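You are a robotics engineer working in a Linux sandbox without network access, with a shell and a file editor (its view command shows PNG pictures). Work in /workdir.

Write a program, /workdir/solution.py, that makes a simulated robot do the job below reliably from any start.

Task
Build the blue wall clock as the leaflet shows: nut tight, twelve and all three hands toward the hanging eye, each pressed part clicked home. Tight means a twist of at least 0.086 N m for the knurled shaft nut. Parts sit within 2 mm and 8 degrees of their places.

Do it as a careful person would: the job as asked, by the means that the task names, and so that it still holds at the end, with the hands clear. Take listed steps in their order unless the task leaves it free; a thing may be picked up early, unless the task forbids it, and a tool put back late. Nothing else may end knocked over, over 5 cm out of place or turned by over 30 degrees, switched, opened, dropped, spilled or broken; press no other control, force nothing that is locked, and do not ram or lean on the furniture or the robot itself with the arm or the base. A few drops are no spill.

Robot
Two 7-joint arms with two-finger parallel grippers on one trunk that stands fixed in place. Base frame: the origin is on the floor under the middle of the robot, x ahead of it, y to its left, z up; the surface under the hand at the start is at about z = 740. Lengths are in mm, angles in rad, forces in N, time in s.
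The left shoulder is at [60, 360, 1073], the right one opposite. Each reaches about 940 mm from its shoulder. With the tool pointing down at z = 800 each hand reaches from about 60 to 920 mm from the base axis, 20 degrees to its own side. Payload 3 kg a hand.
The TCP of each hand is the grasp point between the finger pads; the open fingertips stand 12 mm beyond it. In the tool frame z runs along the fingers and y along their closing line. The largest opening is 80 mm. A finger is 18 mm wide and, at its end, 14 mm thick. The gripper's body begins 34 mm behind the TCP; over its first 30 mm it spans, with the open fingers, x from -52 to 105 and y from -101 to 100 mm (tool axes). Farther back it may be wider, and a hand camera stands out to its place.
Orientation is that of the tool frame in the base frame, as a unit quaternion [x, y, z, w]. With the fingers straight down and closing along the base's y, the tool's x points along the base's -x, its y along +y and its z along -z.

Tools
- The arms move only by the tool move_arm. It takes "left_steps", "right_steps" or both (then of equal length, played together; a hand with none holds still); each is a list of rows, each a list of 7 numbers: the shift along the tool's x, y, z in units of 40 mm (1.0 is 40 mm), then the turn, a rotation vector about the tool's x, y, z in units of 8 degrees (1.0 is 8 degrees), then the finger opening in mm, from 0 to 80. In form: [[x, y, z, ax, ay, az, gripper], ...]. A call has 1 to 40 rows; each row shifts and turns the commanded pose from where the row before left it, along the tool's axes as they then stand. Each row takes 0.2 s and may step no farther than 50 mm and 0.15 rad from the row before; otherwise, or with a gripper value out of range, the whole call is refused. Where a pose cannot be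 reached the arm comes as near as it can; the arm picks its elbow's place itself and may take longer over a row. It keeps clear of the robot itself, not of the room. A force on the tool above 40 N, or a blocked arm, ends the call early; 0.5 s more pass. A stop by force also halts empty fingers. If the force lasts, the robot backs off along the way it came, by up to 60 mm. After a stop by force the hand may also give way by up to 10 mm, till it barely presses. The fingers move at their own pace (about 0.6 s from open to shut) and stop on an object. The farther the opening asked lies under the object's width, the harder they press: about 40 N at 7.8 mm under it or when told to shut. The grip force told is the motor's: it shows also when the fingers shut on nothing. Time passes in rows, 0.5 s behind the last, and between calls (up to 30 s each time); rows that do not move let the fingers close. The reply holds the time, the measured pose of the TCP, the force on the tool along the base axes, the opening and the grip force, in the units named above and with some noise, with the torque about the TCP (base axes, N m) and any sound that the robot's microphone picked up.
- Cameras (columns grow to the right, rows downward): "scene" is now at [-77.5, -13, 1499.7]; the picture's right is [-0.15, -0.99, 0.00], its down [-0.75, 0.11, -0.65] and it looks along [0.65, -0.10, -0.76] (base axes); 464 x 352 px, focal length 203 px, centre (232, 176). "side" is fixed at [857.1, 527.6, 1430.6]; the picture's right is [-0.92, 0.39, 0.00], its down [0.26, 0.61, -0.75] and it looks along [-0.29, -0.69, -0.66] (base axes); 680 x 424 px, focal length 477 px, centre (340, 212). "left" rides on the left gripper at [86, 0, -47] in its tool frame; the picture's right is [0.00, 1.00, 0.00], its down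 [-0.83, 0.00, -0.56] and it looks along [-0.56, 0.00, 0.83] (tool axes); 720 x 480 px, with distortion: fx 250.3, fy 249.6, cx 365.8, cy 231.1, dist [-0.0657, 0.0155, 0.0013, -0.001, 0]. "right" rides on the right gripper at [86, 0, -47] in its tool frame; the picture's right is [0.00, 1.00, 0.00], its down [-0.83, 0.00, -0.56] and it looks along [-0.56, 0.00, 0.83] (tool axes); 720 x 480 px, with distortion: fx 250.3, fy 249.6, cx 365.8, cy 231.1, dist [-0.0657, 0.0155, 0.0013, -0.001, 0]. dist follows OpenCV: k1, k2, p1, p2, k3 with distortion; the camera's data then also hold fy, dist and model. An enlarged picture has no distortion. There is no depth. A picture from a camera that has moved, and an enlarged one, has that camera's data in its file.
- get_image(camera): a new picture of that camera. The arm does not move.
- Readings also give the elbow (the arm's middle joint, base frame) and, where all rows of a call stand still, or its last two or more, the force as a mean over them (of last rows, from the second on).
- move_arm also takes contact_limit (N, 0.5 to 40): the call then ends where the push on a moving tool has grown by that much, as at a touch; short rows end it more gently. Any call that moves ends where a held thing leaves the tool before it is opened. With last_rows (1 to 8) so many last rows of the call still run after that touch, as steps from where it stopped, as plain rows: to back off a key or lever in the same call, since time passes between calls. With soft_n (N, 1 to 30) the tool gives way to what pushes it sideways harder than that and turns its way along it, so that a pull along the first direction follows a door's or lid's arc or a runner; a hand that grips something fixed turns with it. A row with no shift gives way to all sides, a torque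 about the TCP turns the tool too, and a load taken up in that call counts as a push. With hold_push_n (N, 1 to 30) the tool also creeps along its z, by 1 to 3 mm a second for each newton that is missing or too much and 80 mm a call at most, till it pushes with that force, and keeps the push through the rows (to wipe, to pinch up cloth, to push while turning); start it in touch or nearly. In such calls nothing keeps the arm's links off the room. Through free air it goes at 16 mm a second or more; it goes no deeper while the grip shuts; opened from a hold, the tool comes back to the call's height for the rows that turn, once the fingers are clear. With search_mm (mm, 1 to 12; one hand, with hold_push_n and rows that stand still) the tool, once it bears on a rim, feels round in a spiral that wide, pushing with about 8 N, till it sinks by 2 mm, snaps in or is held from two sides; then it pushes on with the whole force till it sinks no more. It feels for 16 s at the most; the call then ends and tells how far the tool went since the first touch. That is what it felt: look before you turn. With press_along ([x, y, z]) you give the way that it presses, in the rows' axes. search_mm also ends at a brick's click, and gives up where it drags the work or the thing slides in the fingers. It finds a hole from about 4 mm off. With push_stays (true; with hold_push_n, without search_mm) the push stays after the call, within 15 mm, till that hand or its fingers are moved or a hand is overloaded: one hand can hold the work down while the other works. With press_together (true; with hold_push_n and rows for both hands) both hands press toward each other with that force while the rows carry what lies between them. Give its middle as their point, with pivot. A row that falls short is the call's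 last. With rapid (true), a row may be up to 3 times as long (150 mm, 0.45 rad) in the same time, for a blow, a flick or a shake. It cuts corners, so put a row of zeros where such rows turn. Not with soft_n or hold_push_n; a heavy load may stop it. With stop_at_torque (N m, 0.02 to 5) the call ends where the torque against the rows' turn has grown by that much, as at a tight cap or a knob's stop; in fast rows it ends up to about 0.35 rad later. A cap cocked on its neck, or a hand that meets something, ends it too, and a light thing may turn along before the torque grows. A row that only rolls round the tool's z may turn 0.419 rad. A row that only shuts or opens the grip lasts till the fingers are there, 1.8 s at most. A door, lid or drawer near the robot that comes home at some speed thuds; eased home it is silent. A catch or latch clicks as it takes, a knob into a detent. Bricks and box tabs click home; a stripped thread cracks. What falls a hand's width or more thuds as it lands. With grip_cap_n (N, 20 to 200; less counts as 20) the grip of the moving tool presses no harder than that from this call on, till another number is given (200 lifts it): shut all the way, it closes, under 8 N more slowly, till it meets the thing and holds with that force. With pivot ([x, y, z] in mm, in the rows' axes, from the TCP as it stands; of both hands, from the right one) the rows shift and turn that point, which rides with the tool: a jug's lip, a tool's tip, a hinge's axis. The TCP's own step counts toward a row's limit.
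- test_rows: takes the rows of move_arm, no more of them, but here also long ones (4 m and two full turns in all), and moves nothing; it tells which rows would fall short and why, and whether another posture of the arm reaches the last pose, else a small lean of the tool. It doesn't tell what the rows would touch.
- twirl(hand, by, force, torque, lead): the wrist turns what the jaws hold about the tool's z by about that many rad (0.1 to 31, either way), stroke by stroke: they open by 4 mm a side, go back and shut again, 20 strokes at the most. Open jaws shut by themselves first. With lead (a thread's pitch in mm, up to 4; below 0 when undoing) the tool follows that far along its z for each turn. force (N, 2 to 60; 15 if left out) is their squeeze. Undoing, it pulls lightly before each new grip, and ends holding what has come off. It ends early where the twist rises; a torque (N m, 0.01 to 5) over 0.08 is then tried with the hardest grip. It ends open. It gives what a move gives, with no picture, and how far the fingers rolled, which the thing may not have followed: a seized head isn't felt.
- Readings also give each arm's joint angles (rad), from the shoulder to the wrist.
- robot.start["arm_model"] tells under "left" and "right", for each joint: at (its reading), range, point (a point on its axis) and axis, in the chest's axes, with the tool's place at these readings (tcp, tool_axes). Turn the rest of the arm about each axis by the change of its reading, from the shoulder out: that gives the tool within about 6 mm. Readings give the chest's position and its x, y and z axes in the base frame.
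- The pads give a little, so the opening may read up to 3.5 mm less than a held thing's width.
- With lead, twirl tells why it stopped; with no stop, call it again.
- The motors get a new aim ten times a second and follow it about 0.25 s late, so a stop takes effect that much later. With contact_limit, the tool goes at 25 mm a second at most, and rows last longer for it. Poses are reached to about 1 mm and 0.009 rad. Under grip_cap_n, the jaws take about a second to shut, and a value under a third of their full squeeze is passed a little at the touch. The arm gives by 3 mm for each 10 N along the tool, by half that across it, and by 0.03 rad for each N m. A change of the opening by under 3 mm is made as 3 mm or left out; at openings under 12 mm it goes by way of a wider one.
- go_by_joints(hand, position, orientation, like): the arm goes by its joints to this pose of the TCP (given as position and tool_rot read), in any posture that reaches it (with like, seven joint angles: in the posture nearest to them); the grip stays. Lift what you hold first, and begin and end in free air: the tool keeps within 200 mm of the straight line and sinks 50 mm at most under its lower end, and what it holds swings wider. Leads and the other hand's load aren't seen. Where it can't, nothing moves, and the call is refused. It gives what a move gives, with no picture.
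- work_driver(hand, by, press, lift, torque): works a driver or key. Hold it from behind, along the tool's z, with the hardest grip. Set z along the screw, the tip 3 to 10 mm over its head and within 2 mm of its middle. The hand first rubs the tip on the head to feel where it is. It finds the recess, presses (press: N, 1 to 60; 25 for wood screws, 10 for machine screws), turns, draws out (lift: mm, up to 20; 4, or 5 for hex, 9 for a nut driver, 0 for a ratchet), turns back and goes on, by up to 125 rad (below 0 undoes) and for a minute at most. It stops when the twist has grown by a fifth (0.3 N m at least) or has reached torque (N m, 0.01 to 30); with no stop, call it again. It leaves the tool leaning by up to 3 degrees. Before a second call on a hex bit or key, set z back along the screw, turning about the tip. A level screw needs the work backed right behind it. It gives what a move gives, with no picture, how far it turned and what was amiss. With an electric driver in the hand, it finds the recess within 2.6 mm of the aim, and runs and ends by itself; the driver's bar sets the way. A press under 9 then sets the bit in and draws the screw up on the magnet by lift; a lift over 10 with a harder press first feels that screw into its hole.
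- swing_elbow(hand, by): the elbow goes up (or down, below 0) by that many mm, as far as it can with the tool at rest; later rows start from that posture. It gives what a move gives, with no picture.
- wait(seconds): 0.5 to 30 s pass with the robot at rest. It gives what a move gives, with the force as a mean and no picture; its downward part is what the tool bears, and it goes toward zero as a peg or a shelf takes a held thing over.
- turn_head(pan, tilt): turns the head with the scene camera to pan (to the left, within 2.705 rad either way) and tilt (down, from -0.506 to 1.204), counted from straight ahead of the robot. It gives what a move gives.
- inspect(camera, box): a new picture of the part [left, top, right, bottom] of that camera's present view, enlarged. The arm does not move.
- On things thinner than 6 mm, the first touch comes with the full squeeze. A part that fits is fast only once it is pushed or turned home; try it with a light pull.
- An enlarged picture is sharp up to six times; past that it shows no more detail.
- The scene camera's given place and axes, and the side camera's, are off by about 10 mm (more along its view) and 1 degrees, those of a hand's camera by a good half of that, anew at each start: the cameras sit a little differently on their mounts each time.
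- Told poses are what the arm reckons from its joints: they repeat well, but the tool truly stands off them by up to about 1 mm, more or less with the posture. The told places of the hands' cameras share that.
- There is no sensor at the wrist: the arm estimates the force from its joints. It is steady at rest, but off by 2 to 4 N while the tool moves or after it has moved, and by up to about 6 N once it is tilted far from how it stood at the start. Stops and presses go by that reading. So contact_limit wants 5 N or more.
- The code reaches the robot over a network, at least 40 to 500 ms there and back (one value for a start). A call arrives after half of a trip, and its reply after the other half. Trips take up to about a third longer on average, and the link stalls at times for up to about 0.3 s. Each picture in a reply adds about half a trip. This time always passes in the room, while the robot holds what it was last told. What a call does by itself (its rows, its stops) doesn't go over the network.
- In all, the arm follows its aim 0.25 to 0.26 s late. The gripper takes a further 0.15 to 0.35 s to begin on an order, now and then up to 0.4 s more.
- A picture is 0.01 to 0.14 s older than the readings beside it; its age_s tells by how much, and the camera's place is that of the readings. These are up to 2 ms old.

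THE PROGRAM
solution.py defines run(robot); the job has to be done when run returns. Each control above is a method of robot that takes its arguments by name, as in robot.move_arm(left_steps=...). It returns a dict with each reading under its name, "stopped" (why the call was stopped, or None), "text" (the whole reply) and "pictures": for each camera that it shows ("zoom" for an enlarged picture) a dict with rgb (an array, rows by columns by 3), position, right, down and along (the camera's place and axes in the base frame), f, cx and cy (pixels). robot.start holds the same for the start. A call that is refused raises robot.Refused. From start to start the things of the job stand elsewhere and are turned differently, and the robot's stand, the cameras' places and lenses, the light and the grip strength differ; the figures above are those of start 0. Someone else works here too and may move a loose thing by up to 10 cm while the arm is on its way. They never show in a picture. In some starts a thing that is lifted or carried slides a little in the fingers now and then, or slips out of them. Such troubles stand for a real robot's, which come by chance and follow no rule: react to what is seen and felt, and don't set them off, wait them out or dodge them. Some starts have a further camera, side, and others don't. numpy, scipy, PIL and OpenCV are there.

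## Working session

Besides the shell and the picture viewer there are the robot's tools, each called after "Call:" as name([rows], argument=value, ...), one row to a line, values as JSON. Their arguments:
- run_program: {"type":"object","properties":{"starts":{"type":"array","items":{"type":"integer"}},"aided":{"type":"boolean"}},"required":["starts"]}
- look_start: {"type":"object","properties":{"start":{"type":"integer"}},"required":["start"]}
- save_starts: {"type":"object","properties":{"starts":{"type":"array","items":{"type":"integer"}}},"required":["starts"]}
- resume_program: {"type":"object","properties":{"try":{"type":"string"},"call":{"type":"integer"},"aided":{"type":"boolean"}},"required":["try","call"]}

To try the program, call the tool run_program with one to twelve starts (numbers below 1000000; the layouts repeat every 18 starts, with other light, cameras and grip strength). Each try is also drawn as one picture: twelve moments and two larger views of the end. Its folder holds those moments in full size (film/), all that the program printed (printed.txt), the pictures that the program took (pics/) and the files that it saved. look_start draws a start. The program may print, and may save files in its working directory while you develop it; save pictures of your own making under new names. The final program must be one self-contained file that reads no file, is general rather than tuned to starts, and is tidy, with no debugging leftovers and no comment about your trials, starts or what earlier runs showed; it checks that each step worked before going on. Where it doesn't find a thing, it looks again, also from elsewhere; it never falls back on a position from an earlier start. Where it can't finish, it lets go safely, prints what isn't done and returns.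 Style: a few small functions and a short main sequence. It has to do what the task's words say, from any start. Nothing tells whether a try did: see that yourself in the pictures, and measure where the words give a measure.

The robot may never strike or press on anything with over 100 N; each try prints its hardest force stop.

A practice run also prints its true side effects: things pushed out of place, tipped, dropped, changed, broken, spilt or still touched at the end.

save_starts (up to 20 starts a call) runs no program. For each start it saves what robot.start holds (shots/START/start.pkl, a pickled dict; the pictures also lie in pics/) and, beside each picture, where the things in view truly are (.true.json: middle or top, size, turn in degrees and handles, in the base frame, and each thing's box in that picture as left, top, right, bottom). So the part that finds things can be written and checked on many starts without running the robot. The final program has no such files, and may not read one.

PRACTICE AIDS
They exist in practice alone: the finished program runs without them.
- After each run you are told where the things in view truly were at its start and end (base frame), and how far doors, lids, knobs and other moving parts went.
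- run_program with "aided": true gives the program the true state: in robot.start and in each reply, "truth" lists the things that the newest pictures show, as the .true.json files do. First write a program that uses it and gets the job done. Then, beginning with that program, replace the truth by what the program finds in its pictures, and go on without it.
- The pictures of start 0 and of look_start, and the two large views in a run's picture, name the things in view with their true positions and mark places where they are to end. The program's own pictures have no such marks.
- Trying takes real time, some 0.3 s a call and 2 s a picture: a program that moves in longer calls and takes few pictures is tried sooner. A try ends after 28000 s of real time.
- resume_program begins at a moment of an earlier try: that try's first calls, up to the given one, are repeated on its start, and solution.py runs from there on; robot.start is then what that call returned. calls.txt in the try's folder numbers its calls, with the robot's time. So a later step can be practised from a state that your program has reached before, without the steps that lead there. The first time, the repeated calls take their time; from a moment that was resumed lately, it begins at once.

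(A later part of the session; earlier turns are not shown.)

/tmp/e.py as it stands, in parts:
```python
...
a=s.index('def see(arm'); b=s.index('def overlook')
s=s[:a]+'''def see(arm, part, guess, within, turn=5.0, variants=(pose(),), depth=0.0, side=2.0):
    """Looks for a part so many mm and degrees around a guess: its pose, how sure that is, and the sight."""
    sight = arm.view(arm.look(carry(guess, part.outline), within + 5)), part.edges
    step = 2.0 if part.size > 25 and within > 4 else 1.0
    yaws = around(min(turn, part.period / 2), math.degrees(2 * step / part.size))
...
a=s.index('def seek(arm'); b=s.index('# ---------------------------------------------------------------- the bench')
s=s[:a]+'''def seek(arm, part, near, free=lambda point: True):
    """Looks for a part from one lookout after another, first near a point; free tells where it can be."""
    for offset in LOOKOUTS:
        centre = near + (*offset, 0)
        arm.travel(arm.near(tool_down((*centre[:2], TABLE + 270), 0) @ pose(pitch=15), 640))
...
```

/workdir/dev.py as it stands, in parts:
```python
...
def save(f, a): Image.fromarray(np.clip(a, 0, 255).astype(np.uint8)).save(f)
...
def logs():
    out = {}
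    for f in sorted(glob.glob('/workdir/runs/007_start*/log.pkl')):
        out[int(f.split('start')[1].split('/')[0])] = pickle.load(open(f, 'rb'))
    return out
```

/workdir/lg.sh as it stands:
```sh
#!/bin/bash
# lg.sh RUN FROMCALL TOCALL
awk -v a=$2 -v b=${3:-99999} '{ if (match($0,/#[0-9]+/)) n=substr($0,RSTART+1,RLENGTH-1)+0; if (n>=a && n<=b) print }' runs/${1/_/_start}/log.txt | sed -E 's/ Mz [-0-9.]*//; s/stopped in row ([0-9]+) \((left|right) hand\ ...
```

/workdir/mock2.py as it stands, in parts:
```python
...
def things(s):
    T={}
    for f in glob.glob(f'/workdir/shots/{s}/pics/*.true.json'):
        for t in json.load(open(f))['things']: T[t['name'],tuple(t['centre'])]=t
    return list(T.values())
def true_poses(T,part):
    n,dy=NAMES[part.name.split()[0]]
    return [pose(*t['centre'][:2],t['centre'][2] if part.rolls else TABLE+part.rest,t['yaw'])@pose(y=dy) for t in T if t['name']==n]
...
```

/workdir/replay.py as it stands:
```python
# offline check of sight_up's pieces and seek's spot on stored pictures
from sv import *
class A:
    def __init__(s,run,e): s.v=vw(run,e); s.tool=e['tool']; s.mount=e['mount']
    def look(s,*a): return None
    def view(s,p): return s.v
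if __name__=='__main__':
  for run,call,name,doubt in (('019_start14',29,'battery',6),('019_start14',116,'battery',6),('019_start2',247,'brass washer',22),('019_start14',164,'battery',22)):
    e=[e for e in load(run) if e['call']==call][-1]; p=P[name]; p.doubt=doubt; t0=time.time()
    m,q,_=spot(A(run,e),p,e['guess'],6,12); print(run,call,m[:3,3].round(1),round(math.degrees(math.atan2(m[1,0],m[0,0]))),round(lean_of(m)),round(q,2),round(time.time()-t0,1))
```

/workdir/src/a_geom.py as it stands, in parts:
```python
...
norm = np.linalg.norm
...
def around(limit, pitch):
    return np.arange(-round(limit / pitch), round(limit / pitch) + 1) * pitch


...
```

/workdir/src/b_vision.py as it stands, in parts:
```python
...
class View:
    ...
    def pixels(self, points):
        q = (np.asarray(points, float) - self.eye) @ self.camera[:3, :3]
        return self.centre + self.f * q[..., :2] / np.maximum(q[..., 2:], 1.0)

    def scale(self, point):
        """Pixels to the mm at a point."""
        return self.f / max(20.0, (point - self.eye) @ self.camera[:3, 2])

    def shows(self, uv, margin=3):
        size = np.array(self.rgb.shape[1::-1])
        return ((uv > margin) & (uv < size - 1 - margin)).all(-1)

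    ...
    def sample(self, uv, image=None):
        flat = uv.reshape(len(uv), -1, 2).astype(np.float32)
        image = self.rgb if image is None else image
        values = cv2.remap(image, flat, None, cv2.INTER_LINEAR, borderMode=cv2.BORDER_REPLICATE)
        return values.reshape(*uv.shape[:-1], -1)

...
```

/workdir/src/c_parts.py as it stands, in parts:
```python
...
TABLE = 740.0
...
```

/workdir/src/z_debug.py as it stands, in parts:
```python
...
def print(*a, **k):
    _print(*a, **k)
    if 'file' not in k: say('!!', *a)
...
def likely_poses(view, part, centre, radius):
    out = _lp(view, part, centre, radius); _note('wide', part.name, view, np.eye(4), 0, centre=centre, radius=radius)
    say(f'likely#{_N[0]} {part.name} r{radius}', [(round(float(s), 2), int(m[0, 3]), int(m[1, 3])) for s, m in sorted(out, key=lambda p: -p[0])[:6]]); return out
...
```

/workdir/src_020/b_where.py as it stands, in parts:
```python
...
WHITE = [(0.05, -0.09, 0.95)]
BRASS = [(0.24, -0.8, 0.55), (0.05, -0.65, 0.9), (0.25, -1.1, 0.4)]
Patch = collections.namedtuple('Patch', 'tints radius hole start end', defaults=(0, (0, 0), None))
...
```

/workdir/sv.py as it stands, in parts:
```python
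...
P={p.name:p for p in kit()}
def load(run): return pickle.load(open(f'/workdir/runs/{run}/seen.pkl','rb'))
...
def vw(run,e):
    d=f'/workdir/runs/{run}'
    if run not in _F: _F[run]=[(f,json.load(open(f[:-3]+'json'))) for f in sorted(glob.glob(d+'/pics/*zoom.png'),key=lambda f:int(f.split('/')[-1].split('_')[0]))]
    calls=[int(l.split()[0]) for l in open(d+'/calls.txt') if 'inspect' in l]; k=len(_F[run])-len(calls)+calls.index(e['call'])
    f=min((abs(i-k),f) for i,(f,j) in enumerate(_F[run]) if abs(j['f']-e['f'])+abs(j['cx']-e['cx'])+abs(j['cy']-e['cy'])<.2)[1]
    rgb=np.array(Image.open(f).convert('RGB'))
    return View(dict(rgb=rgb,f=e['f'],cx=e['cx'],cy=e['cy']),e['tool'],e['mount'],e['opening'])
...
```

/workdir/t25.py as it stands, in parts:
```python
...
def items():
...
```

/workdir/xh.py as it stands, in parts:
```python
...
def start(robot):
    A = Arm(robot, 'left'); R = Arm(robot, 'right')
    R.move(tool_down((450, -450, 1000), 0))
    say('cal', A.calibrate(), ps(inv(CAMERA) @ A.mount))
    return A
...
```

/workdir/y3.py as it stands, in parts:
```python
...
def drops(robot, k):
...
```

```bash
cd /workdir && cat > t32.py <<'E'
from replay import *
import pickle,lib,re
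# wide views with a fallen stud of known place
cases=[]
for k in (1,3,7,8,9):
    run=f'019_start{k}'; S=load(run)
    for r in pickle.load(open(f'runs/{run}/drops.pkl','rb')):
        if 'stud' in r['name']:
            for c in r['calls'][:3]:
                e=[e for e in S if e['call']==c]
                if e: cases.append((run,e[-1],np.array(r['truth']['centre']),r['truth']['tilt']))
for run,c,t,tilt in [('021_start4',149,(589,-158,745),90),('021_start4',162,(589,-158,745),90),('021_start4',166,(589,-158,745),90),('021_start4',171,(589,-158,745),90),('021_start4',95,(579,-158,745),0),('021_start3',119,(348,-10,745),180)]:
    cases.append((run,[e for e in load(run) if e['call']==c][-1],np.array(t,float),tilt))
ims=[]
for run,e,t,tilt in cases:
    v=vw(run,e); 
    if not v.shows(v.pixels(t)) or v.scale(t)>6: continue
    g=np.dstack(np.meshgrid(around(12,.25),around(12,.25))); P3=np.dstack([g+t[:2],np.full(g.shape[:2],t[2]+2)])
    im=v.sample(v.pixels(P3)); logs=np.log(im+6)
    floor=np.dstack(np.meshgrid(around(130,3),around(130,3)))+t[:2]; uv=v.pixels(np.dstack([floor,np.full(floor.shape[:2],760)])); L=np.log(v.sample(uv)+6); grey=v.shows(uv)&(np.ptp(L,axis=-1)<.2)&(floor[...,0]>t[0])
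    usual=np.percentile(L[grey],40)
    T=np.dstack([logs[...,0]-logs[...,1],logs[...,2]-logs[...,1],logs.mean(-1)-usual]); ins=norm(g,axis=-1)<3.5
    print(run,e['call'],e['kind'],tilt,'px/mm %.1f'%v.scale(t),np.percentile(T[ins],[20,50,80],axis=0).round(2).T.tolist())
    ims.append(cv2.resize(im.clip(0,255).astype(np.uint8),(140,140)))
pickle.dump(cases,open('studcases.pkl','wb'))
while len(ims)%10: ims.append(ims[0]*0)
Image.fromarray(np.vstack([np.hstack(ims[i:i+10]) for i in range(0,len(ims),10)])).save('/tmp/a.png')
E
timeout 500 python3 -u t32.py
```

```text
019_start1 191 d_wide 49 px/mm 1.8 [[0.28, 0.3, 0.31], [-0.89, -0.84, -0.76], [0.06, 0.25, 0.31]]
019_start1 192 d_wider 49 px/mm 0.7 [[0.28, 0.29, 0.3], [-0.81, -0.73, -0.67], [0.14, 0.29, 0.37]]
019_start1 212 d_wide 90 px/mm 1.9 [[0.25, 0.29, 0.36], [-0.87, -0.76, -0.68], [-0.46, 0.17, 0.48]]
019_start1 213 d_wider 90 px/mm 0.7 [[0.24, 0.26, 0.3], [-0.67, -0.62, -0.57], [-0.06, 0.27, 0.49]]
019_start1 275 d_wide 180 px/mm 1.8 [[0.27, 0.28, 0.3], [-0.88, -0.84, -0.79], [0.1, 0.15, 0.21]]
019_start1 276 d_wider 180 px/mm 0.7 [[0.26, 0.28, 0.29], [-0.76, -0.7, -0.66], [-0.0, 0.12, 0.29]]
019_start1 278 d_zoom 180 px/mm 6.0 [[0.27, 0.29, 0.31], [-0.88, -0.83, -0.81], [0.21, 0.29, 0.34]]
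019_start1 319 d_wide 49 px/mm 1.7 [[0.08, 0.13, 0.2], [-0.66, -0.51, -0.42], [0.13, 0.64, 1.0]]
019_start1 320 d_wider 49 px/mm 0.7 [[0.1, 0.11, 0.12], [-0.48, -0.45, -0.42], [0.37, 0.61, 0.76]]
019_start1 322 d_zoom 49 px/mm 5.7 [[0.04, 0.19, 0.25], [-0.79, -0.64, -0.27], [-0.07, 0.49, 1.12]]
019_start3 213 d_wide 180 px/mm 1.7 [[0.22, 0.23, 0.23], [-0.83, -0.8, -0.77], [0.21, 0.3, 0.34]]
019_start3 214 d_wider 180 px/mm 0.7 [[0.2, 0.21, 0.21], [-0.75, -0.68, -0.62], [0.3, 0.37, 0.43]]
019_start3 216 d_zoom 180 px/mm 6.0 [[0.22, 0.23, 0.24], [-0.85, -0.83, -0.8], [0.16, 0.34, 0.38]]
019_start3 233 d_wide 0 px/mm 1.8 [[0.2, 0.22, 0.23], [-0.81, -0.8, -0.74], [-0.05, 0.0, 0.12]]
019_start3 234 d_wider 0 px/mm 0.7 [[0.13, 0.19, 0.22], [-0.79, -0.71, -0.48], [-0.09, -0.0, 0.34]]
019_start3 300 d_wide 90 px/mm 1.7 [[0.13, 0.22, 0.24], [-0.79, -0.69, -0.46], [-0.2, 0.26, 0.54]]
019_start3 301 d_wider 90 px/mm 0.7 [[0.13, 0.17, 0.2], [-0.58, -0.54, -0.45], [-0.04, 0.45, 0.63]]
019_start3 303 d_zoom 90 px/mm 5.8 [[0.07, 0.23, 0.24], [-0.81, -0.78, -0.37], [-0.15, 0.3, 0.5]]
019_start3 362 d_wide 180 px/mm 1.7 [[0.21, 0.25, 0.26], [-0.82, -0.76, -0.61], [0.08, 0.23, 0.29]]
019_start3 363 d_wider 180 px/mm 0.7 [[0.19, 0.23, 0.26], [-0.74, -0.58, -0.44], [0.02, 0.16, 0.22]]
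019_start3 365 d_zoom 180 px/mm 5.8 [[0.23, 0.24, 0.25], [-0.83, -0.81, -0.74], [0.18, 0.34, 0.38]]
019_start7 167 d_wide 90 px/mm 1.8 [[0.08, 0.14, 0.2], [-0.76, -0.59, -0.44], [-0.3, 0.45, 0.76]]
019_start7 168 d_wider 90 px/mm 0.7 [[0.11, 0.16, 0.18], [-0.61, -0.53, -0.42], [-0.02, 0.39, 0.62]]
019_start7 188 d_wide 180 px/mm 1.8 [[0.02, 0.06, 0.14], [-0.79, -0.68, -0.63], [0.51, 0.83, 0.9]]
019_start7 189 d_wider 180 px/mm 0.7 [[0.04, 0.09, 0.14], [-0.75, -0.64, -0.54], [0.73, 0.83, 0.87]]
019_start7 250 d_wide 0 px/mm 1.8 [[0.26, 0.28, 0.3], [-0.87, -0.85, -0.71], [0.15, 0.17, 0.23]]
019_start7 251 d_wider 0 px/mm 0.7 [[0.22, 0.26, 0.29], [-0.94, -0.75, -0.58], [-0.13, 0.07, 0.3]]
019_start7 316 d_wide 41 px/mm 1.8 [[0.19, 0.25, 0.32], [-0.92, -0.75, -0.64], [-0.24, 0.21, 0.56]]
019_start7 317 d_wider 41 px/mm 0.7 [[0.12, 0.18, 0.28], [-0.81, -0.63, -0.51], [-0.13, 0.24, 0.55]]
019_start8 195 d_wide 180 px/mm 1.8 [[0.21, 0.25, 0.26], [-0.82, -0.77, -0.63], [0.28, 0.5, 0.53]]
019_start8 196 d_wider 180 px/mm 0.7 [[0.19, 0.22, 0.26], [-0.84, -0.65, -0.51], [0.37, 0.49, 0.58]]
019_start8 217 d_wide 180 px/mm 1.8 [[0.22, 0.24, 0.26], [-0.82, -0.77, -0.62], [0.34, 0.62, 0.66]]
019_start8 218 d_wider 180 px/mm 0.7 [[0.16, 0.17, 0.19], [-0.77, -0.62, -0.53], [0.49, 0.65, 0.71]]
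019_start9 210 d_wide 49 px/mm 1.8 [[0.4, 0.48, 0.52], [-1.26, -1.17, -0.94], [-0.68, -0.6, -0.22]]
019_start9 211 d_wider 49 px/mm 0.7 [[0.33, 0.37, 0.4], [-0.96, -0.81, -0.67], [-0.42, -0.19, 0.12]]
019_start9 213 d_zoom 49 px/mm 5.7 [[0.4, 0.47, 0.49], [-1.12, -1.06, -0.97], [-0.46, -0.4, -0.14]]
019_start9 231 d_wide 49 px/mm 1.8 [[0.26, 0.3, 0.35], [-0.91, -0.8, -0.7], [0.06, 0.39, 0.74]]
019_start9 232 d_wider 49 px/mm 0.7 [[0.26, 0.27, 0.3], [-0.67, -0.59, -0.51], [0.05, 0.3, 0.49]]
019_start9 234 d_zoom 49 px/mm 5.7 [[0.17, 0.29, 0.35], [-0.92, -0.84, -0.7], [0.12, 0.56, 0.95]]
019_start9 274 d_wide 136 px/mm 1.8 [[0.38, 0.4, 0.42], [-1.12, -0.99, -0.85], [-0.22, -0.01, 0.19]]
019_start9 275 d_wider 136 px/mm 0.7 [[0.38, 0.39, 0.39], [-0.9, -0.81, -0.74], [0.05, 0.18, 0.28]]
019_start9 277 d_zoom 136 px/mm 5.8 [[0.37, 0.44, 0.49], [-1.25, -1.08, -0.95], [-0.2, 0.28, 0.63]]
019_start9 315 d_wide 0 px/mm 1.8 [[0.29, 0.32, 0.33], [-0.91, -0.88, -0.8], [0.45, 0.48, 0.59]]
019_start9 316 d_wider 0 px/mm 0.7 [[0.23, 0.29, 0.31], [-0.78, -0.74, -0.63], [0.45, 0.54, 0.69]]
021_start4 149 wide 90 px/mm 1.7 [[0.25, 0.3, 0.35], [-1.04, -0.84, -0.67], [-0.7, -0.35, 0.11]]
021_start4 162 wide 90 px/mm 1.8 [[0.08, 0.15, 0.23], [-0.67, -0.45, -0.26], [-0.2, 0.08, 0.79]]
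021_start4 166 wide 90 px/mm 0.8 [[0.13, 0.15, 0.19], [-0.53, -0.42, -0.29], [0.03, 0.32, 0.59]]
021_start4 171 wide 90 px/mm 1.6 [[0.19, 0.27, 0.33], [-0.91, -0.71, -0.48], [-0.58, -0.21, 0.23]]
021_start4 95 wide 0 px/mm 1.7 [[0.18, 0.23, 0.24], [-0.79, -0.76, -0.68], [0.27, 0.38, 0.4]]
021_start3 119 wide 180 px/mm 1.7 [[0.21, 0.25, 0.27], [-0.83, -0.74, -0.54], [0.0, 0.15, 0.26]]
```

View /tmp/a.png

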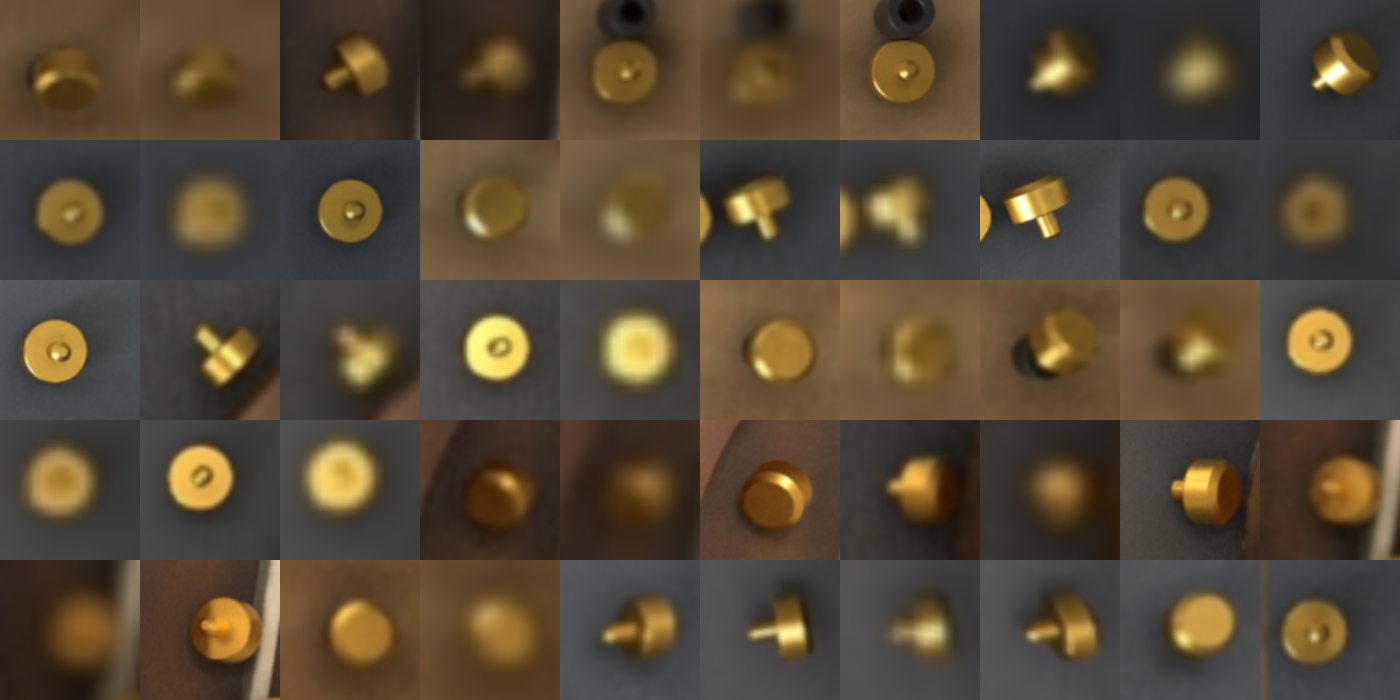

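```bash
cd /workdir && cat > t33.py <<'E'
from replay import *
import pickle,lib,re,dataclasses
cases=pickle.load(open('studcases.pkl','rb'))
p=P['stud at 12']
DULL=[(0.27,-0.8,0.1),(0.35,-0.95,-0.35)]
sets={'old':Patch(BRASS+WHITE,5),'dull+w':Patch(BRASS+WHITE+DULL,5),'dull':Patch(BRASS+DULL,5),'dull4':Patch(BRASS+DULL,4.5)}
R={k:[] for k in sets}
for run,e,t,tilt in cases:
    if e['kind'] not in('d_wide','wide') : continue
    v=vw(run,e)
    if not v.shows(v.pixels(t)): continue
    c=np.r_[t[:2]+[20,-15],760]; t2=t+(v.eye-t)*(763-t[2]-2)/(v.eye[2]-t[2])
    row=[]
    for k,pa in sets.items():
        p.patches=[pa]; L=sorted(likely_poses(v,p,c,130),key=lambda x:-x[0])
        r=[(i,s) for i,(s,m) in enumerate(L) if norm(m[:2,3]-t2[:2])<8]
        row.append('%s %s'%(k,'%d/%d %.2f'%(r[0][0],len(L),r[0][1]) if r else '-'))
    print(run,e['call'],tilt,' | '.join(row))
E
timeout 550 python3 -u t33.py
```

```text
019_start1 191 49 old 10/16 0.35 | dull+w 3/16 0.75 | dull 3/6 0.75 | dull4 3/6 0.77
019_start1 212 90 old 6/14 0.37 | dull+w 1/12 0.63 | dull 1/4 0.64 | dull4 1/4 0.71
019_start1 275 180 old 11/20 0.41 | dull+w 0/18 0.87 | dull 0/9 0.87 | dull4 0/9 0.91
019_start1 319 49 old 21/23 0.28 | dull+w 10/21 0.51 | dull 6/8 0.51 | dull4 6/9 0.58
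019_start3 213 180 old 6/20 0.53 | dull+w 2/23 0.67 | dull 2/12 0.68 | dull4 1/11 0.75
019_start3 233 0 old 8/10 0.27 | dull+w 1/10 0.80 | dull 1/5 0.78 | dull4 1/5 0.83
019_start3 300 90 old - | dull+w 9/20 0.47 | dull 8/10 0.47 | dull4 8/10 0.53
019_start3 362 180 old 11/23 0.46 | dull+w 1/22 0.75 | dull 1/10 0.75 | dull4 0/10 0.83
019_start7 167 90 old 4/16 0.40 | dull+w 2/16 0.56 | dull 1/6 0.56 | dull4 1/6 0.61
019_start7 188 180 old 0/17 0.74 | dull+w 0/17 0.75 | dull 0/6 0.75 | dull4 0/6 0.80
019_start7 250 0 old 7/13 0.42 | dull+w 1/14 0.86 | dull 1/6 0.86 | dull4 1/6 0.90
019_start7 316 41 old 7/15 0.28 | dull+w 1/16 0.73 | dull 1/6 0.73 | dull4 1/6 0.75
019_start8 195 180 old 0/13 0.80 | dull+w 0/13 0.84 | dull 0/5 0.84 | dull4 0/4 0.92
019_start8 217 180 old 1/15 0.76 | dull+w 1/14 0.78 | dull 1/6 0.79 | dull4 0/7 0.85
019_start9 210 49 old - | dull+w 12/22 0.43 | dull 9/12 0.43 | dull4 7/12 0.46
019_start9 231 49 old 12/22 0.36 | dull+w 6/22 0.57 | dull 4/11 0.57 | dull4 2/10 0.64
019_start9 274 136 old 11/18 0.30 | dull+w 4/20 0.56 | dull 3/11 0.61 | dull4 4/11 0.60
019_start9 315 0 old 0/12 0.66 | dull+w 1/15 0.63 | dull 2/8 0.63 | dull4 3/8 0.62
021_start4 149 90 old 11/12 0.20 | dull+w 2/10 0.56 | dull 2/5 0.56 | dull4 2/5 0.62
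021_start4 162 90 old 6/8 0.24 | dull+w 7/10 0.42 | dull 4/6 0.44 | dull4 3/5 0.49
021_start4 166 90 old 9/10 0.16 | dull+w 8/10 0.23 | dull 3/5 0.25 | dull4 4/6 0.29
021_start4 171 90 old 6/8 0.25 | dull+w 2/7 0.57 | dull 1/3 0.57 | dull4 1/3 0.64
021_start4 95 0 old 0/12 0.63 | dull+w 0/11 0.73 | dull 0/6 0.73 | dull4 0/7 0.80
021_start3 119 180 old 4/8 0.36 | dull+w 1/8 0.76 | dull 1/3 0.76 | dull4 1/3 0.84
```

```bash
cd /workdir && cat > t34.py <<'E'
from replay import *
import pickle,lib,re,dataclasses
p=P[sys.argv[1]]
DULL=[(0.27,-0.8,0.1),(0.35,-0.95,-0.35)]
GL=[(0.02,-0.35,1.05)]
pa=p.patches[0]
sets={'old':pa,'dull':Patch(BRASS+DULL,pa.radius-.5*(pa.hole==0),pa.hole),'glare':Patch(BRASS+DULL+GL,pa.radius-.5*(pa.hole==0),pa.hole)}
for d in sorted(glob.glob('runs/01[5-9]_start*')+glob.glob('runs/02[01]_start*')):
    run=d.split('/')[1]; s=int(run.split('start')[1]); T=things(s%18)
    try: es=[e for e in load(run) if e['kind']=='wide' and e['name']==p.name][:1]
    except Exception: continue
    for e in es:
        v=vw(run,e); tp=np.array([m[:2,3] for m in true_poses(T,p)]); c=np.r_[tp.mean(0),TABLE+p.rest]
        if not v.shows(v.pixels(np.c_[tp,np.full(len(tp),c[2])])).all(): continue
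        row=[]
        for k,pa in sets.items():
            p.patches=[pa]; L=sorted(likely_poses(v,p,c,130),key=lambda x:-x[0])
            good=[s for s,m in L if norm(tp-m[:2,3],axis=1).min()<9]; bad=[s for s,m in L if norm(tp-m[:2,3],axis=1).min()>=9]
            row.append('%s %d %.2f/%.2f'%(k,len(good),min(good,default=0),max(bad,default=0)))
        print(run[:3],s,' | '.join(row))
E
timeout 280 python3 -u t34.py "stud at 12" > /tmp/s.txt & timeout 280 python3 -u t34.py "brass washer" > /tmp/b.txt; wait; cat /tmp/s.txt | awk 'NR%2==0' ; echo; awk '{print}' /tmp/s.txt | grep -v "dull 4" ; echo; cat /tmp/b.txt | awk 'NR%3==0'
```

```text
015 37 old 4 0.63/0.73 | dull 4 0.74/0.61 | glare 4 0.75/0.61
015 43 old 4 0.48/0.63 | dull 4 0.22/0.53 | glare 4 0.38/0.53
015 46 old 4 0.64/0.69 | dull 4 0.70/0.58 | glare 4 0.73/0.70
015 53 old 4 0.68/0.70 | dull 4 0.77/0.66 | glare 4 0.78/0.65
016 14 old 4 0.67/0.66 | dull 4 0.76/0.00 | glare 4 0.76/0.24
016 3 old 4 0.48/0.67 | dull 4 0.83/0.54 | glare 4 0.85/0.54
016 9 old 4 0.64/0.60 | dull 4 0.61/0.40 | glare 4 0.61/0.40
017 1 old 4 0.77/0.68 | dull 4 0.80/0.71 | glare 4 0.82/0.71
017 14 old 4 0.64/0.66 | dull 4 0.74/0.00 | glare 4 0.74/0.25
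017 2 old 4 0.60/0.54 | dull 4 0.76/0.55 | glare 4 0.76/0.55
017 6 old 4 0.60/0.76 | dull 4 0.66/0.58 | glare 4 0.66/0.57
018 12 old 4 0.71/0.71 | dull 4 0.76/0.59 | glare 4 0.76/0.63
018 2 old 4 0.62/0.55 | dull 4 0.75/0.55 | glare 4 0.75/0.55
019 1 old 4 0.77/0.69 | dull 4 0.82/0.70 | glare 4 0.83/0.70
019 11 old 4 0.71/0.72 | dull 4 0.83/0.65 | glare 4 0.83/0.65
019 14 old 4 0.66/0.67 | dull 4 0.75/0.00 | glare 4 0.75/0.24
019 2 old 4 0.62/0.54 | dull 4 0.74/0.55 | glare 4 0.74/0.55
019 6 old 4 0.60/0.74 | dull 4 0.67/0.61 | glare 4 0.67/0.60
019 8 old 4 0.71/0.60 | dull 4 0.82/0.55 | glare 4 0.83/0.56
020 108 old 4 0.53/0.69 | dull 4 0.60/0.53 | glare 4 0.63/0.68
020 110 old 4 0.67/0.76 | dull 4 0.77/0.65 | glare 4 0.78/0.67
020 114 old 4 0.68/0.58 | dull 4 0.77/0.47 | glare 4 0.77/0.50
020 121 old 4 0.28/0.56 | dull 4 0.44/0.63 | glare 4 0.53/0.63
020 123 old 4 0.37/0.66 | dull 4 0.81/0.00 | glare 4 0.81/0.14
020 3 old 4 0.49/0.66 | dull 4 0.83/0.53 | glare 4 0.84/0.53
021 3 old 4 0.50/0.67 | dull 4 0.82/0.53 | glare 4 0.83/0.53
021 5 old 4 0.69/0.76 | dull 4 0.79/0.61 | glare 4 0.79/0.70
021 8 old 4 0.68/0.59 | dull 4 0.80/0.57 | glare 4 0.81/0.57


015 42 old 1 0.82/0.74 | dull 1 0.73/0.38 | glare 1 0.73/0.38
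015 46 old 1 0.77/0.61 | dull 1 0.74/0.45 | glare 1 0.74/0.45
016 12 old 1 0.88/0.77 | dull 1 0.86/0.49 | glare 1 0.86/0.49
016 3 old 1 0.81/0.72 | dull 1 0.80/0.00 | glare 1 0.80/0.19
017 0 old 1 0.89/0.77 | dull 1 0.87/0.43 | glare 1 0.87/0.40
017 14 old 1 0.79/0.77 | dull 1 0.77/0.20 | glare 1 0.77/0.21
017 4 old 1 0.75/0.77 | dull 1 0.72/0.41 | glare 1 0.72/0.40
018 12 old 1 0.88/0.77 | dull 1 0.86/0.49 | glare 1 0.86/0.49
018 5 old 1 0.66/0.72 | dull 1 0.69/0.00 | glare 1 0.69/0.00
019 11 old 1 0.83/0.83 | dull 1 0.82/0.48 | glare 1 0.82/0.47
019 15 old 1 0.35/0.59 | dull 1 0.27/0.00 | glare 1 0.40/0.00
019 6 old 1 0.87/0.77 | dull 1 0.84/0.39 | glare 1 0.84/0.39
019 9 old 1 0.84/0.73 | dull 1 0.76/0.00 | glare 1 0.76/0.29
020 110 old 1 0.75/0.76 | dull 1 0.77/0.74 | glare 1 0.77/0.74
020 116 old 1 0.33/0.62 | dull 1 0.19/0.00 | glare 1 0.40/0.00
020 123 old 1 0.67/0.67 | dull 1 0.66/0.00 | glare 1 0.66/0.13
020 7 old 1 0.83/0.71 | dull 1 0.80/0.00 | glare 1 0.80/0.00
021 5 old 1 0.67/0.71 | dull 1 0.70/0.00 | glare 1 0.70/0.00
021 9 old 1 0.84/0.73 | dull 1 0.76/0.00 | glare 1 0.76/0.28
```

```bash
cd /workdir && ls runs/021_start3; sed -n 85,90p runs/021_start3/calls.txt | cut -c1-300; W=170 ./lg.sh 021_3 104 123 | grep -v likely; python3 - <<'E'
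import pickle
s=pickle.load(open('/workdir/shots/3/start.pkl','rb'))
for h in('left','right'):
    print(h,s[h+'_joint angles'],[ (j['range']) for j in s['arm_model'][h]['joints']] if isinstance(s['arm_model'][h],dict) else s['arm_model'][h])
E
```

```text
calls.txt
film
film.png
log.txt
pics
printed.txt
seen.pkl
solution.py
states.pkl
85 68.1 s move_arm
86 69.2 s move_arm
87 69.3 s inspect
88 70.5 s move_arm
89 73.5 s move_arm
90 76.4 s move_arm
  #105 l [430.2 0.0 919.0 | -135.0 -89.8 45.0] w17.5/18 g0 F 0.9 1.9 -0.1
  #106 l [429.7 169.6 919.6 | -89.8] w17.5/18 g0 F 0.8 0.3 0.0
  #107 l [419.6 519.6 1081.0 | 0.1] w17.5/18 g0 F 0.4 1.5 -0.3
  #108 r [430.8 -170.0 920.5 | 90.2] w2.2/0 g31 F -0.1 0.3 1.7
  #109 r [347.2 -11.3 778.3 | -90.3] w2.2/0 g31 F -0.3 -0.4 1.3
  #110 r [347.3 -11.1 758.8 | -90.3] w2.2/0 g31 F -0.5 -0.5 4.3 contact=6
  #111 r [347.3 -11.1 758.8 | -90.3] w2.2/0 g31 F -0.4 -0.3 4.0
  #112 r [347.5 -10.8 758.0 | -90.3] w8.2/8 g0 F 0.1 1.2 2.2
  #113 r [347.2 -11.1 792.3 | -90.2] w8.2/8 g0 F 0.4 -0.2 0.0
==== #113 recover stud at 12 clock [558.46 8.05 738.81 | -94.0]
  #114 r [347.4 -11.1 792.1 | -90.3] w8.2/8 g0 F 0.4 -0.3 0.0 seconds=0.6
  #115 r [347.4 -11.1 792.1 | -90.3] w8.2/8 g0 F 0.5 -0.3 0.1
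  #116 r [347.4 -11.1 792.1 | -90.3] w14.2/14 g0 F 0.5 -0.3 0.1
  #117 r [347.8 -11.5 827.1 | -90.3] w14.2/14 g0 F -0.1 0.9 0.3
  #118 r [347.8 -10.7 1010.4 | 0.5 15.3 0.1] w14.2/14 g0 F 0.4 0.1 0.1
see#120 seek stud at 12 [397.82 -39.95 752.21 | 80.8 88.8 1.2] q0.68 d[4.75 3.06 -7.79 | 80.8 88.8 1.2]
  #121 r [409.9 17.4 811.7 | 79.4 -0.0 -0.5] w14.2/14 g0 F 0.4 0.3 1.0
see#122 sight_up stud at 12 [403.31 -38.75 777.51 | -78.9 49.3 -1.2] q0.36 d[-25.26 -5.17 2.69 | 162.2 -38.4 29.1]
  #123 r [392.1 -71.6 842.0 | -57.0] w14.2/14 g0 F 0.4 -0.4 0.6  | right hand out of reach, approached as far as the arm can: row 20 (row 20: joint 1, 7 at its end (1 is 
!! trouble the right arm did not get through
==== #123 recover stud at 12 clock [558.46 8.05 738.81 | -94.0]Traceback (most recent call last):
  File "<stdin>", line 4, in <module>
KeyError: 'joints'
```

```bash
cd /workdir && python3 - <<'E'
import pickle
s=pickle.load(open('/workdir/shots/3/start.pkl','rb'))
for h in('left','right'):
    print(h,s[h+'_joint angles']); print(s['arm_model'][h])
E
grep -l "out of reach" runs/0{19,20,21}_start*/log.txt; grep -h "out of reach" runs/0{19,20,21}_start*/log.txt | sed -E 's/ w[0-9].*\| (right|left) hand out of reach, approached as far as the arm can//' | cut -c1-220
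```

```text
left [0.302, -0.131, 0.089, 2.316, 0.014, 0.956, 0.382]
{'at': [0.30247, -0.1309, 0.08919, 2.31588, 0.01431, 0.95609, 0.38258], 'range': [[-2.86234, 2.86234], [-1.72788, 1.72788], [-2.86234, 2.86234], [0.10472, 3.03687], [-2.86234, 2.86234], [-0.57596, 3.12414], [-3.64774, 2.07694]], 'point': [[60.0, 360.0, 0.0], [60.0, 360.0, 0.0], [20.6, 372.3, 313.3], [96.2, 341.0, 324.0], [430.9, 205.0, 170.0], [430.9, 205.0, 170.0], [512.6, 172.1, 63.0]], 'axis': [[0.0, 0.0, -1.0], [0.2979, 0.9546, 0.0], [0.1247, -0.0389, -0.9914], [0.381, 0.9245, 0.0116], [-0.7579, 0.3051, 0.5766], [0.3734, 0.9277, 0.0], [-0.0001, 0.0001, 1.0]], 'slides': [False, False, False, False, False, False, False], 'tcp': [512.6, 172.1, -37.0], 'tool_axes': [[-1.0, 0.0001, -0.0001], [0.0001, 1.0, -0.0001], [0.0001, -0.0001, -1.0]]}
right [0.017, -0.236, 0.082, 2.564, 0.026, 0.812, 0.079]
{'at': [0.0178, -0.2351, 0.08186, 2.56406, 0.02635, 0.81193, 0.07941], 'range': [[-2.86234, 2.86234], [-1.72788, 1.72788], [-2.86234, 2.86234], [0.10472, 3.03687], [-2.86234, 2.86234], [-0.57596, 3.12414], [-3.64774, 2.07694]], 'point': [[60.0, -360.0, 0.0], [60.0, -360.0, 0.0], [-13.6, -361.3, 307.3], [66.3, -353.1, 326.5], [400.4, -324.4, 122.1], [400.4, -324.4, 122.1], [488.2, -317.4, 15.1]], 'axis': [[0.0, 0.0, 1.0], [-0.0178, 0.9998, 0.0], [-0.2328, -0.0042, 0.9725], [-0.0973, 0.9951, -0.019], [0.7234, 0.0576, -0.6881], [-0.0792, 0.9969, 0.0001], [0.0, 0.0001, -1.0]], 'slides': [False, False, False, False, False, False, False], 'tcp': [488.2, -317.4, -84.9], 'tool_axes': [[-1.0, 0.0, 0.0], [0.0, 1.0, 0.0001], [0.0, 0.0001, -1.0]]}
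runs/021_start3/log.txt
  #123 t139.0 r [392.10 -71.60 842.00 | -57.0 -0.0 -0.3]: row 20 (row 20: joint 1, 7 at its end (1 is at the shoulder); short by 3.0 mm and 0.105 rad)
  #129 t145.6 r [390.00 -81.90 866.40 | -71.2 0.5 -0.1]: row 3 (row 3: joint 1, 7 at its end (1 is at the shoulder); short by 9.0 mm and 0.122 rad)
```

```bash
cd /workdir && W=150 ./lg.sh 021_7 247 275 | grep -v likely
```

```text
  #249 l [429.7 18.6 943.5 | -134.9 -89.7 45.1] w8.8/8 g0 F -1.0 -1.1 0.2
  #250 l [429.8 169.7 920.4 | -90.0] w8.8/8 g0 F -2.4 0.0 0.8
  #251 l [420.3 519.7 1080.7 | 0.1] w8.8/8 g0 F -2.0 0.3 0.7
!! trouble the fingers did not close on it
==== #251 recover sweep hand clock [583.88 45.17 739.25 | -103.8]
  #252 r [429.9 0.0 919.9 | 101.5 -89.7 -11.2] w7.5/0 g35 F -0.6 1.1 4.6 seconds=0.6
  #253 r [429.9 0.0 919.9 | 101.5 -89.7 -11.2] w7.5/0 g35 F -0.5 0.9 4.7
  #254 r [429.7 0.1 921.0 | 101.5 -89.7 -11.2] w7.5/0 g35 F -0.1 1.2 4.1
  #255 r [429.9 0.1 922.4 | 101.5 -89.7 -11.1] w7.5/0 g35 F -0.2 1.0 3.7
  #256 r [429.9 0.0 952.1 | 90.2 -89.7 0.2] w7.5/0 g35 F -0.5 1.8 3.7
  #257 r [381.2 -251.3 791.2 | 4.1] w7.5/0 g35 F -0.1 0.7 3.0
  #258 r [381.3 -250.6 772.8 | 4.2] w7.5/0 g35 F -0.1 0.1 1.5 contact=6 | stopped in row 14 (right hand): the force on the tool changed by as much as 
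  #259 r [381.4 -250.6 772.8 | 4.2] w7.5/0 g35 F -0.3 0.1 1.5
  #260 r [381.4 -250.6 772.8 | 4.2] w13.6/14 g0 F 0.0 0.0 1.5
  #261 r [381.7 -250.6 808.0 | 4.2] w13.6/14 g0 F 0.4 -0.2 -1.1
   truth [('short clock hand', [390.0, -140.0, 760.0], -86.0, 0), ('long clock hand', [403.0, -195.0, 760.0], -86.0, 0), ('sweep hand', [401.0, -245.0
FOUND [382.97 -251.39 760.48 | -86.0] lean 0
TRUTH sweep hand [401.0, -245.0, 757.0] yaw 177.0 tilt 90 in tool [-19.55   3.96  51.06]
==== #262 grab sweep hand clock [583.88 45.17 739.25 | -103.8]
  #263 r [461.0 -247.5 838.0 | 3.7] w23.5/24 g0 F -0.1 -0.8 0.9
see#264 sight_up sweep hand [377.78 -245.42 760.28 | -94.3] q0.3 d[-6.32 -4.76 -0.2 | -8.2]
!! trouble it is not where it was
  #265 r [460.9 -247.5 837.9 | 3.7] w23.5/24 g0 F -0.3 -0.9 0.9
  #266 r [460.9 -247.5 837.9 | 3.7] w29.6/30 g0 F -0.4 -0.9 0.9
  #267 r [461.3 -248.0 873.4 | 3.7] w29.6/30 g0 F -0.6 0.3 -0.7
  #268 r [420.0 -521.2 1078.2 | 0.2] w29.6/30 g0 F -0.7 1.7 0.2
```

```bash
cd /workdir && W=150 ./lg.sh 021_9 118 205 | grep -v likely | grep -v "^  #1[3-5]" | cut -c1-150
```

```text
  #118 l [563.8 0.7 772.8 | -30.0] w21.5/22 g0 F -0.2 -0.5 -0.7 contact=8
  #119 l [563.7 0.7 772.8 | -30.0] w9.6/0 g40 F -0.2 -0.5 -0.8 grip_ca=200.0
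  #120 l [563.7 0.7 772.8 | -30.0] w9.6/0 g40 F -0.2 -0.4 -0.7
   grabbed [559.65 2.69 764.85 | 60.0] cost 53 left
hand#121 stud at 12 [-4.55 0.03 -7.87 | 90.0] q0.77 was [-4.49 -0.3 -7.96 | 90.0] free [4.92 0.02 7.6 ]
  #122 l [564.2 0.3 782.3 | -30.1] w9.6/0 g40 F 1.0 0.9 -2.2
==== #122 hand_over stud at 12 clock [690.84 26.65 740.29 | -81.5]
  #123 l [428.9 170.5 920.1 | -89.8] w9.6/0 g40 F 1.9 1.2 -1.0
  #124 l [430.0 -0.3 919.7 | -90.0 90.0 0.0] w9.6/0 g40 F 0.7 -5.2 1.4
  #125 r [428.2 -169.9 919.7 | 90.2] w14.2/14 g0 F 0.1 -0.5 0.4
  #126 r [430.5 -74.0 971.2 | 78.7 -89.7 11.3] w14.2/14 g0 F -4.4 0.2 4.6
see#127 reach_for stud at 12 [428.86 -9.63 914.53 | 86.7 -89.7 3.3] q0.69 d[0.63 1.17 -1.46 | 0.0]
  #128 r [430.1 -42.7 915.2 | 90.1 -89.9 0.1] w14.2/14 g0 F -3.3 1.8 3.9
see#129 reach_for stud at 12 [428.65 -8.87 915.02 | 86.7 -89.7 3.3] q0.7 d[0.14 1.37 -0.7 | 0.0]
see#133 reach_for stud at 12 [428.64 -8.47 914.45 | 86.7 -89.7 3.3] q0.68 d[0.71 1.39 -0.29 | -0.0]
TRUTH stud at 12 [430.0, -10.0, 915.0] yaw -180.0 tilt 90 in tool [ 0.44 -0.46 13.9 ]
   believed [430.03 -8.17 915.15 | 86.7 -89.7 3.3] in tool [ 0.29 -0.49 15.73]
==== #147 recover stud at 12 clock [690.84 26.65 740.29 | -81.5]
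see#154 seek stud at 12 [593.82 227.75 735.98 | -0.0 -0.5 -0.0] q0.86 d[12.82 7.91 -24.02 | -0.0 -0.5 -0.0]
see#156 sight_up stud at 12 [590.93 225.37 743.3 | -0.2] q0.86 d[2.82 -2.39 -7.35 | 0.2 0.7 -0.1]
see#158 sight_up stud at 12 [591.1 225.33 742.94 | 0.2] q0.87 d[-0.17 -0.04 0.36 | -0.4]
   truth [('hour stud', [560.0, 47.0, 761.0], -91.0, 0), ('hour stud', [516.0, 48.0, 761.0], -91.0, 0), ('hour stud', [591.0, 225.0, 745.0], 29.0, 180
FOUND [590.98 225.4 743.19 | 0.2] lean 180
TRUTH stud at 12 [591.0, 225.0, 745.0] yaw 29.0 tilt 180 in tool [-2.961e+01  6.000e-02  7.384e+01]
  #160 r [417.0 -518.0 1083.1 | -0.2] w13.9/14 g0 F -0.3 0.2 0.0
==== #160 grab stud at 12 clock [690.84 26.65 740.29 | -81.5]
  #161 l [648.8 241.4 801.9 | 15.2] w13.6/14 g0 F 0.6 1.1 -0.2
see#162 sight_up stud at 12 [592.06 225.09 742.64 | 15.2] q0.85 d[-0.96 -0.58 0.55 | -0.0]
  #163 l [591.5 225.1 781.2 | 15.2] w13.6/14 g0 F 1.1 0.4 -1.1
see#164 sight_up stud at 12 [591.43 225.2 743.92 | 15.2] q0.9 d[0.57 0.27 -1.28 | 0.0]
  #165 l [591.9 224.6 772.6 | 15.2] w13.6/14 g0 F 0.7 0.8 0.7
  #166 l [591.6 224.8 771.4 | 15.2] w13.6/14 g0 F -0.1 0.2 -0.2
  #167 l [592.4 225.7 758.3 | 15.2] w13.6/14 g0 F -0.1 0.9 -0.6 contact=8
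  #168 l [592.6 225.5 759.2 | 15.3] w2.0/0 g40 F 1.0 0.9 0.8 grip_ca=200.0
  #169 l [592.5 225.5 759.2 | 15.3] w2.0/0 g40 F 0.9 1.0 0.8
   grabbed [591.7 225.27 743.65 | 15.2] cost 68 left
hand#170 stud at 12 [-0.87 0.0 -15.49 | -0.1] q0.95 was [-0.88 -0.07 -15.55 | -0.1] free [ 0.82  0.   15.53]
  #171 l [591.6 225.4 767.4 | 15.2] w2.0/0 g40 F 1.2 0.7 -0.9
==== #171 hand_over stud at 12 clock [690.84 26.65 740.29 | -81.5]
  #172 l [430.0 170.7 919.5 | -89.9] w2.0/0 g40 F 0.8 0.2 -0.2
  #173 l [430.3 -0.1 920.9 | 0.1 89.9 89.9] w2.0/0 g40 F 0.2 -5.3 1.4
  #174 r [428.9 -171.1 917.7 | 90.0] w22.0/22 g0 F -0.9 -0.4 0.1
  #175 r [430.7 -74.5 971.4 | 172.1 -89.6 -81.7] w22.0/22 g0 F -3.7 1.5 4.0
see#176 reach_for stud at 12 [429.34 -16.7 919.59 | 0.2 -0.2 89.9] q0.93 d[-1.0 -0.43 1.1 | -0.0]
  #177 r [429.7 -44.8 915.6 | 45.0 89.8 -45.0] w22.0/22 g0 F -4.1 0.7 5.9
see#178 reach_for stud at 12 [429.03 -16.87 919.6 | 0.2 -0.2 89.9] q0.95 d[-1.31 -0.43 1.27 | -0.0]
  #179 r [430.7 -36.2 915.5 | 90.0 90.0 0.0] w22.0/22 g0 F -2.8 0.7 4.9
  #180 r [431.2 -34.1 915.5 | 89.8 90.0 0.0] w22.0/22 g0 F -1.9 1.0 4.2
  #181 r [430.1 -34.3 915.6 | 89.8 90.0 0.0] w22.0/22 g0 F -2.1 1.3 3.9
  #182 r [430.5 -23.7 916.1 | 90.2 90.0 0.0] w22.0/22 g0 F -3.2 -3.0 5.2 contact=6
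see#183 reach_for stud at 12 [429.62 -15.82 919.33 | 0.2 -0.2 89.9] q0.87 d[-0.72 -0.7 0.22 | -0.0]
  #184 r [430.0 -23.4 916.1 | 90.2 90.0 0.0] w9.3/0 g40 F -4.2 -2.9 4.8 grip_ca=200.0
  #185 r [430.0 -23.5 916.1 | 90.5 90.0 0.0] w9.3/0 g40 F -4.2 -2.7 4.7
TRUTH stud at 12 [430.0, -12.0, 919.0] yaw 20.0 tilt 89 in tool [-2.9  -0.09 11.5 ]
   believed [430.33 -15.59 920.03 | 0.2 -0.2 89.9] in tool [-3.93 -0.4   7.9 ]
  #189 l [429.9 1.5 920.7 | -90.2 90.0 0.0] w9.9/10 g0 F 0.7 -3.5 2.1
  #190 l [429.3 168.9 919.9 | -90.2] w9.9/10 g0 F -0.4 -0.7 -0.7
  #191 l [419.6 520.5 1078.4 | 0.5] w9.9/10 g0 F -0.3 -0.3 -0.8
  #192 r [430.2 -169.5 919.6 | 89.8] w9.3/0 g40 F 0.0 0.9 -0.9
hand#193 stud at 12 [3.9 -0.01 -8.5 | -89.8] q0.87 was [3.93 -0.4 -7.9 | -89.8] free [-3.65 -0.01  8.32]
TRUTH stud at 12 [430.0, -166.0, 909.0] yaw 88.0 tilt 0 in tool [-3.48  0.24 10.61]
  #195 r [559.7 -0.3 793.0 | 89.8] w9.3/0 g40 F -0.1 -0.3 -0.2
  #196 r [559.6 -1.3 785.2 | 89.8] w9.3/0 g40 F -0.3 0.2 -0.3
  #197 r [559.8 -1.4 782.8 | 89.8] w9.3/0 g40 F 0.1 -0.5 -0.5
  #198 r [559.8 -0.8 776.9 | 89.8] w9.3/0 g40 F -0.7 -0.9 0.5 contact=6 | stopped in row 7 (right hand): the force on the tool changed by as much as w
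  #199 r [559.2 -2.4 772.2 | 90.2 -0.1 -0.6] w9.3/0 g39 F 4.5 0.3 5.8 hold_pu=8 search_=3 | the right tool went since the first touch: [-0.5, -1.7, -4
HOME [-0.37 -1.17 -1.14 | 0.3 -0.7 -0.1]
  #200 r [559.1 -2.4 772.2 | 90.2 -0.1 -0.6] w9.3/0 g40 F 3.7 0.0 6.8
  #201 r [558.5 -2.6 772.1 | 90.2] w9.3/0 g40 F 1.6 0.8 3.8
  #202 r [558.5 -2.6 772.1 | 90.2] w15.4/15 g0 F -1.2 -0.9 -0.3
  #203 r [556.9 -3.3 805.5 | 90.1] w15.4/15 g0 F 0.0 -1.1 -0.1
TRUTH stud at 12 [559.0, 1.0, 761.0] yaw 88.0 tilt 0 in tool [-4.55 -2.11 44.47]
TRIAL long hand flip
==== #205 grab long hand clock [690.84 26.65 740.29 | -81.5]
```

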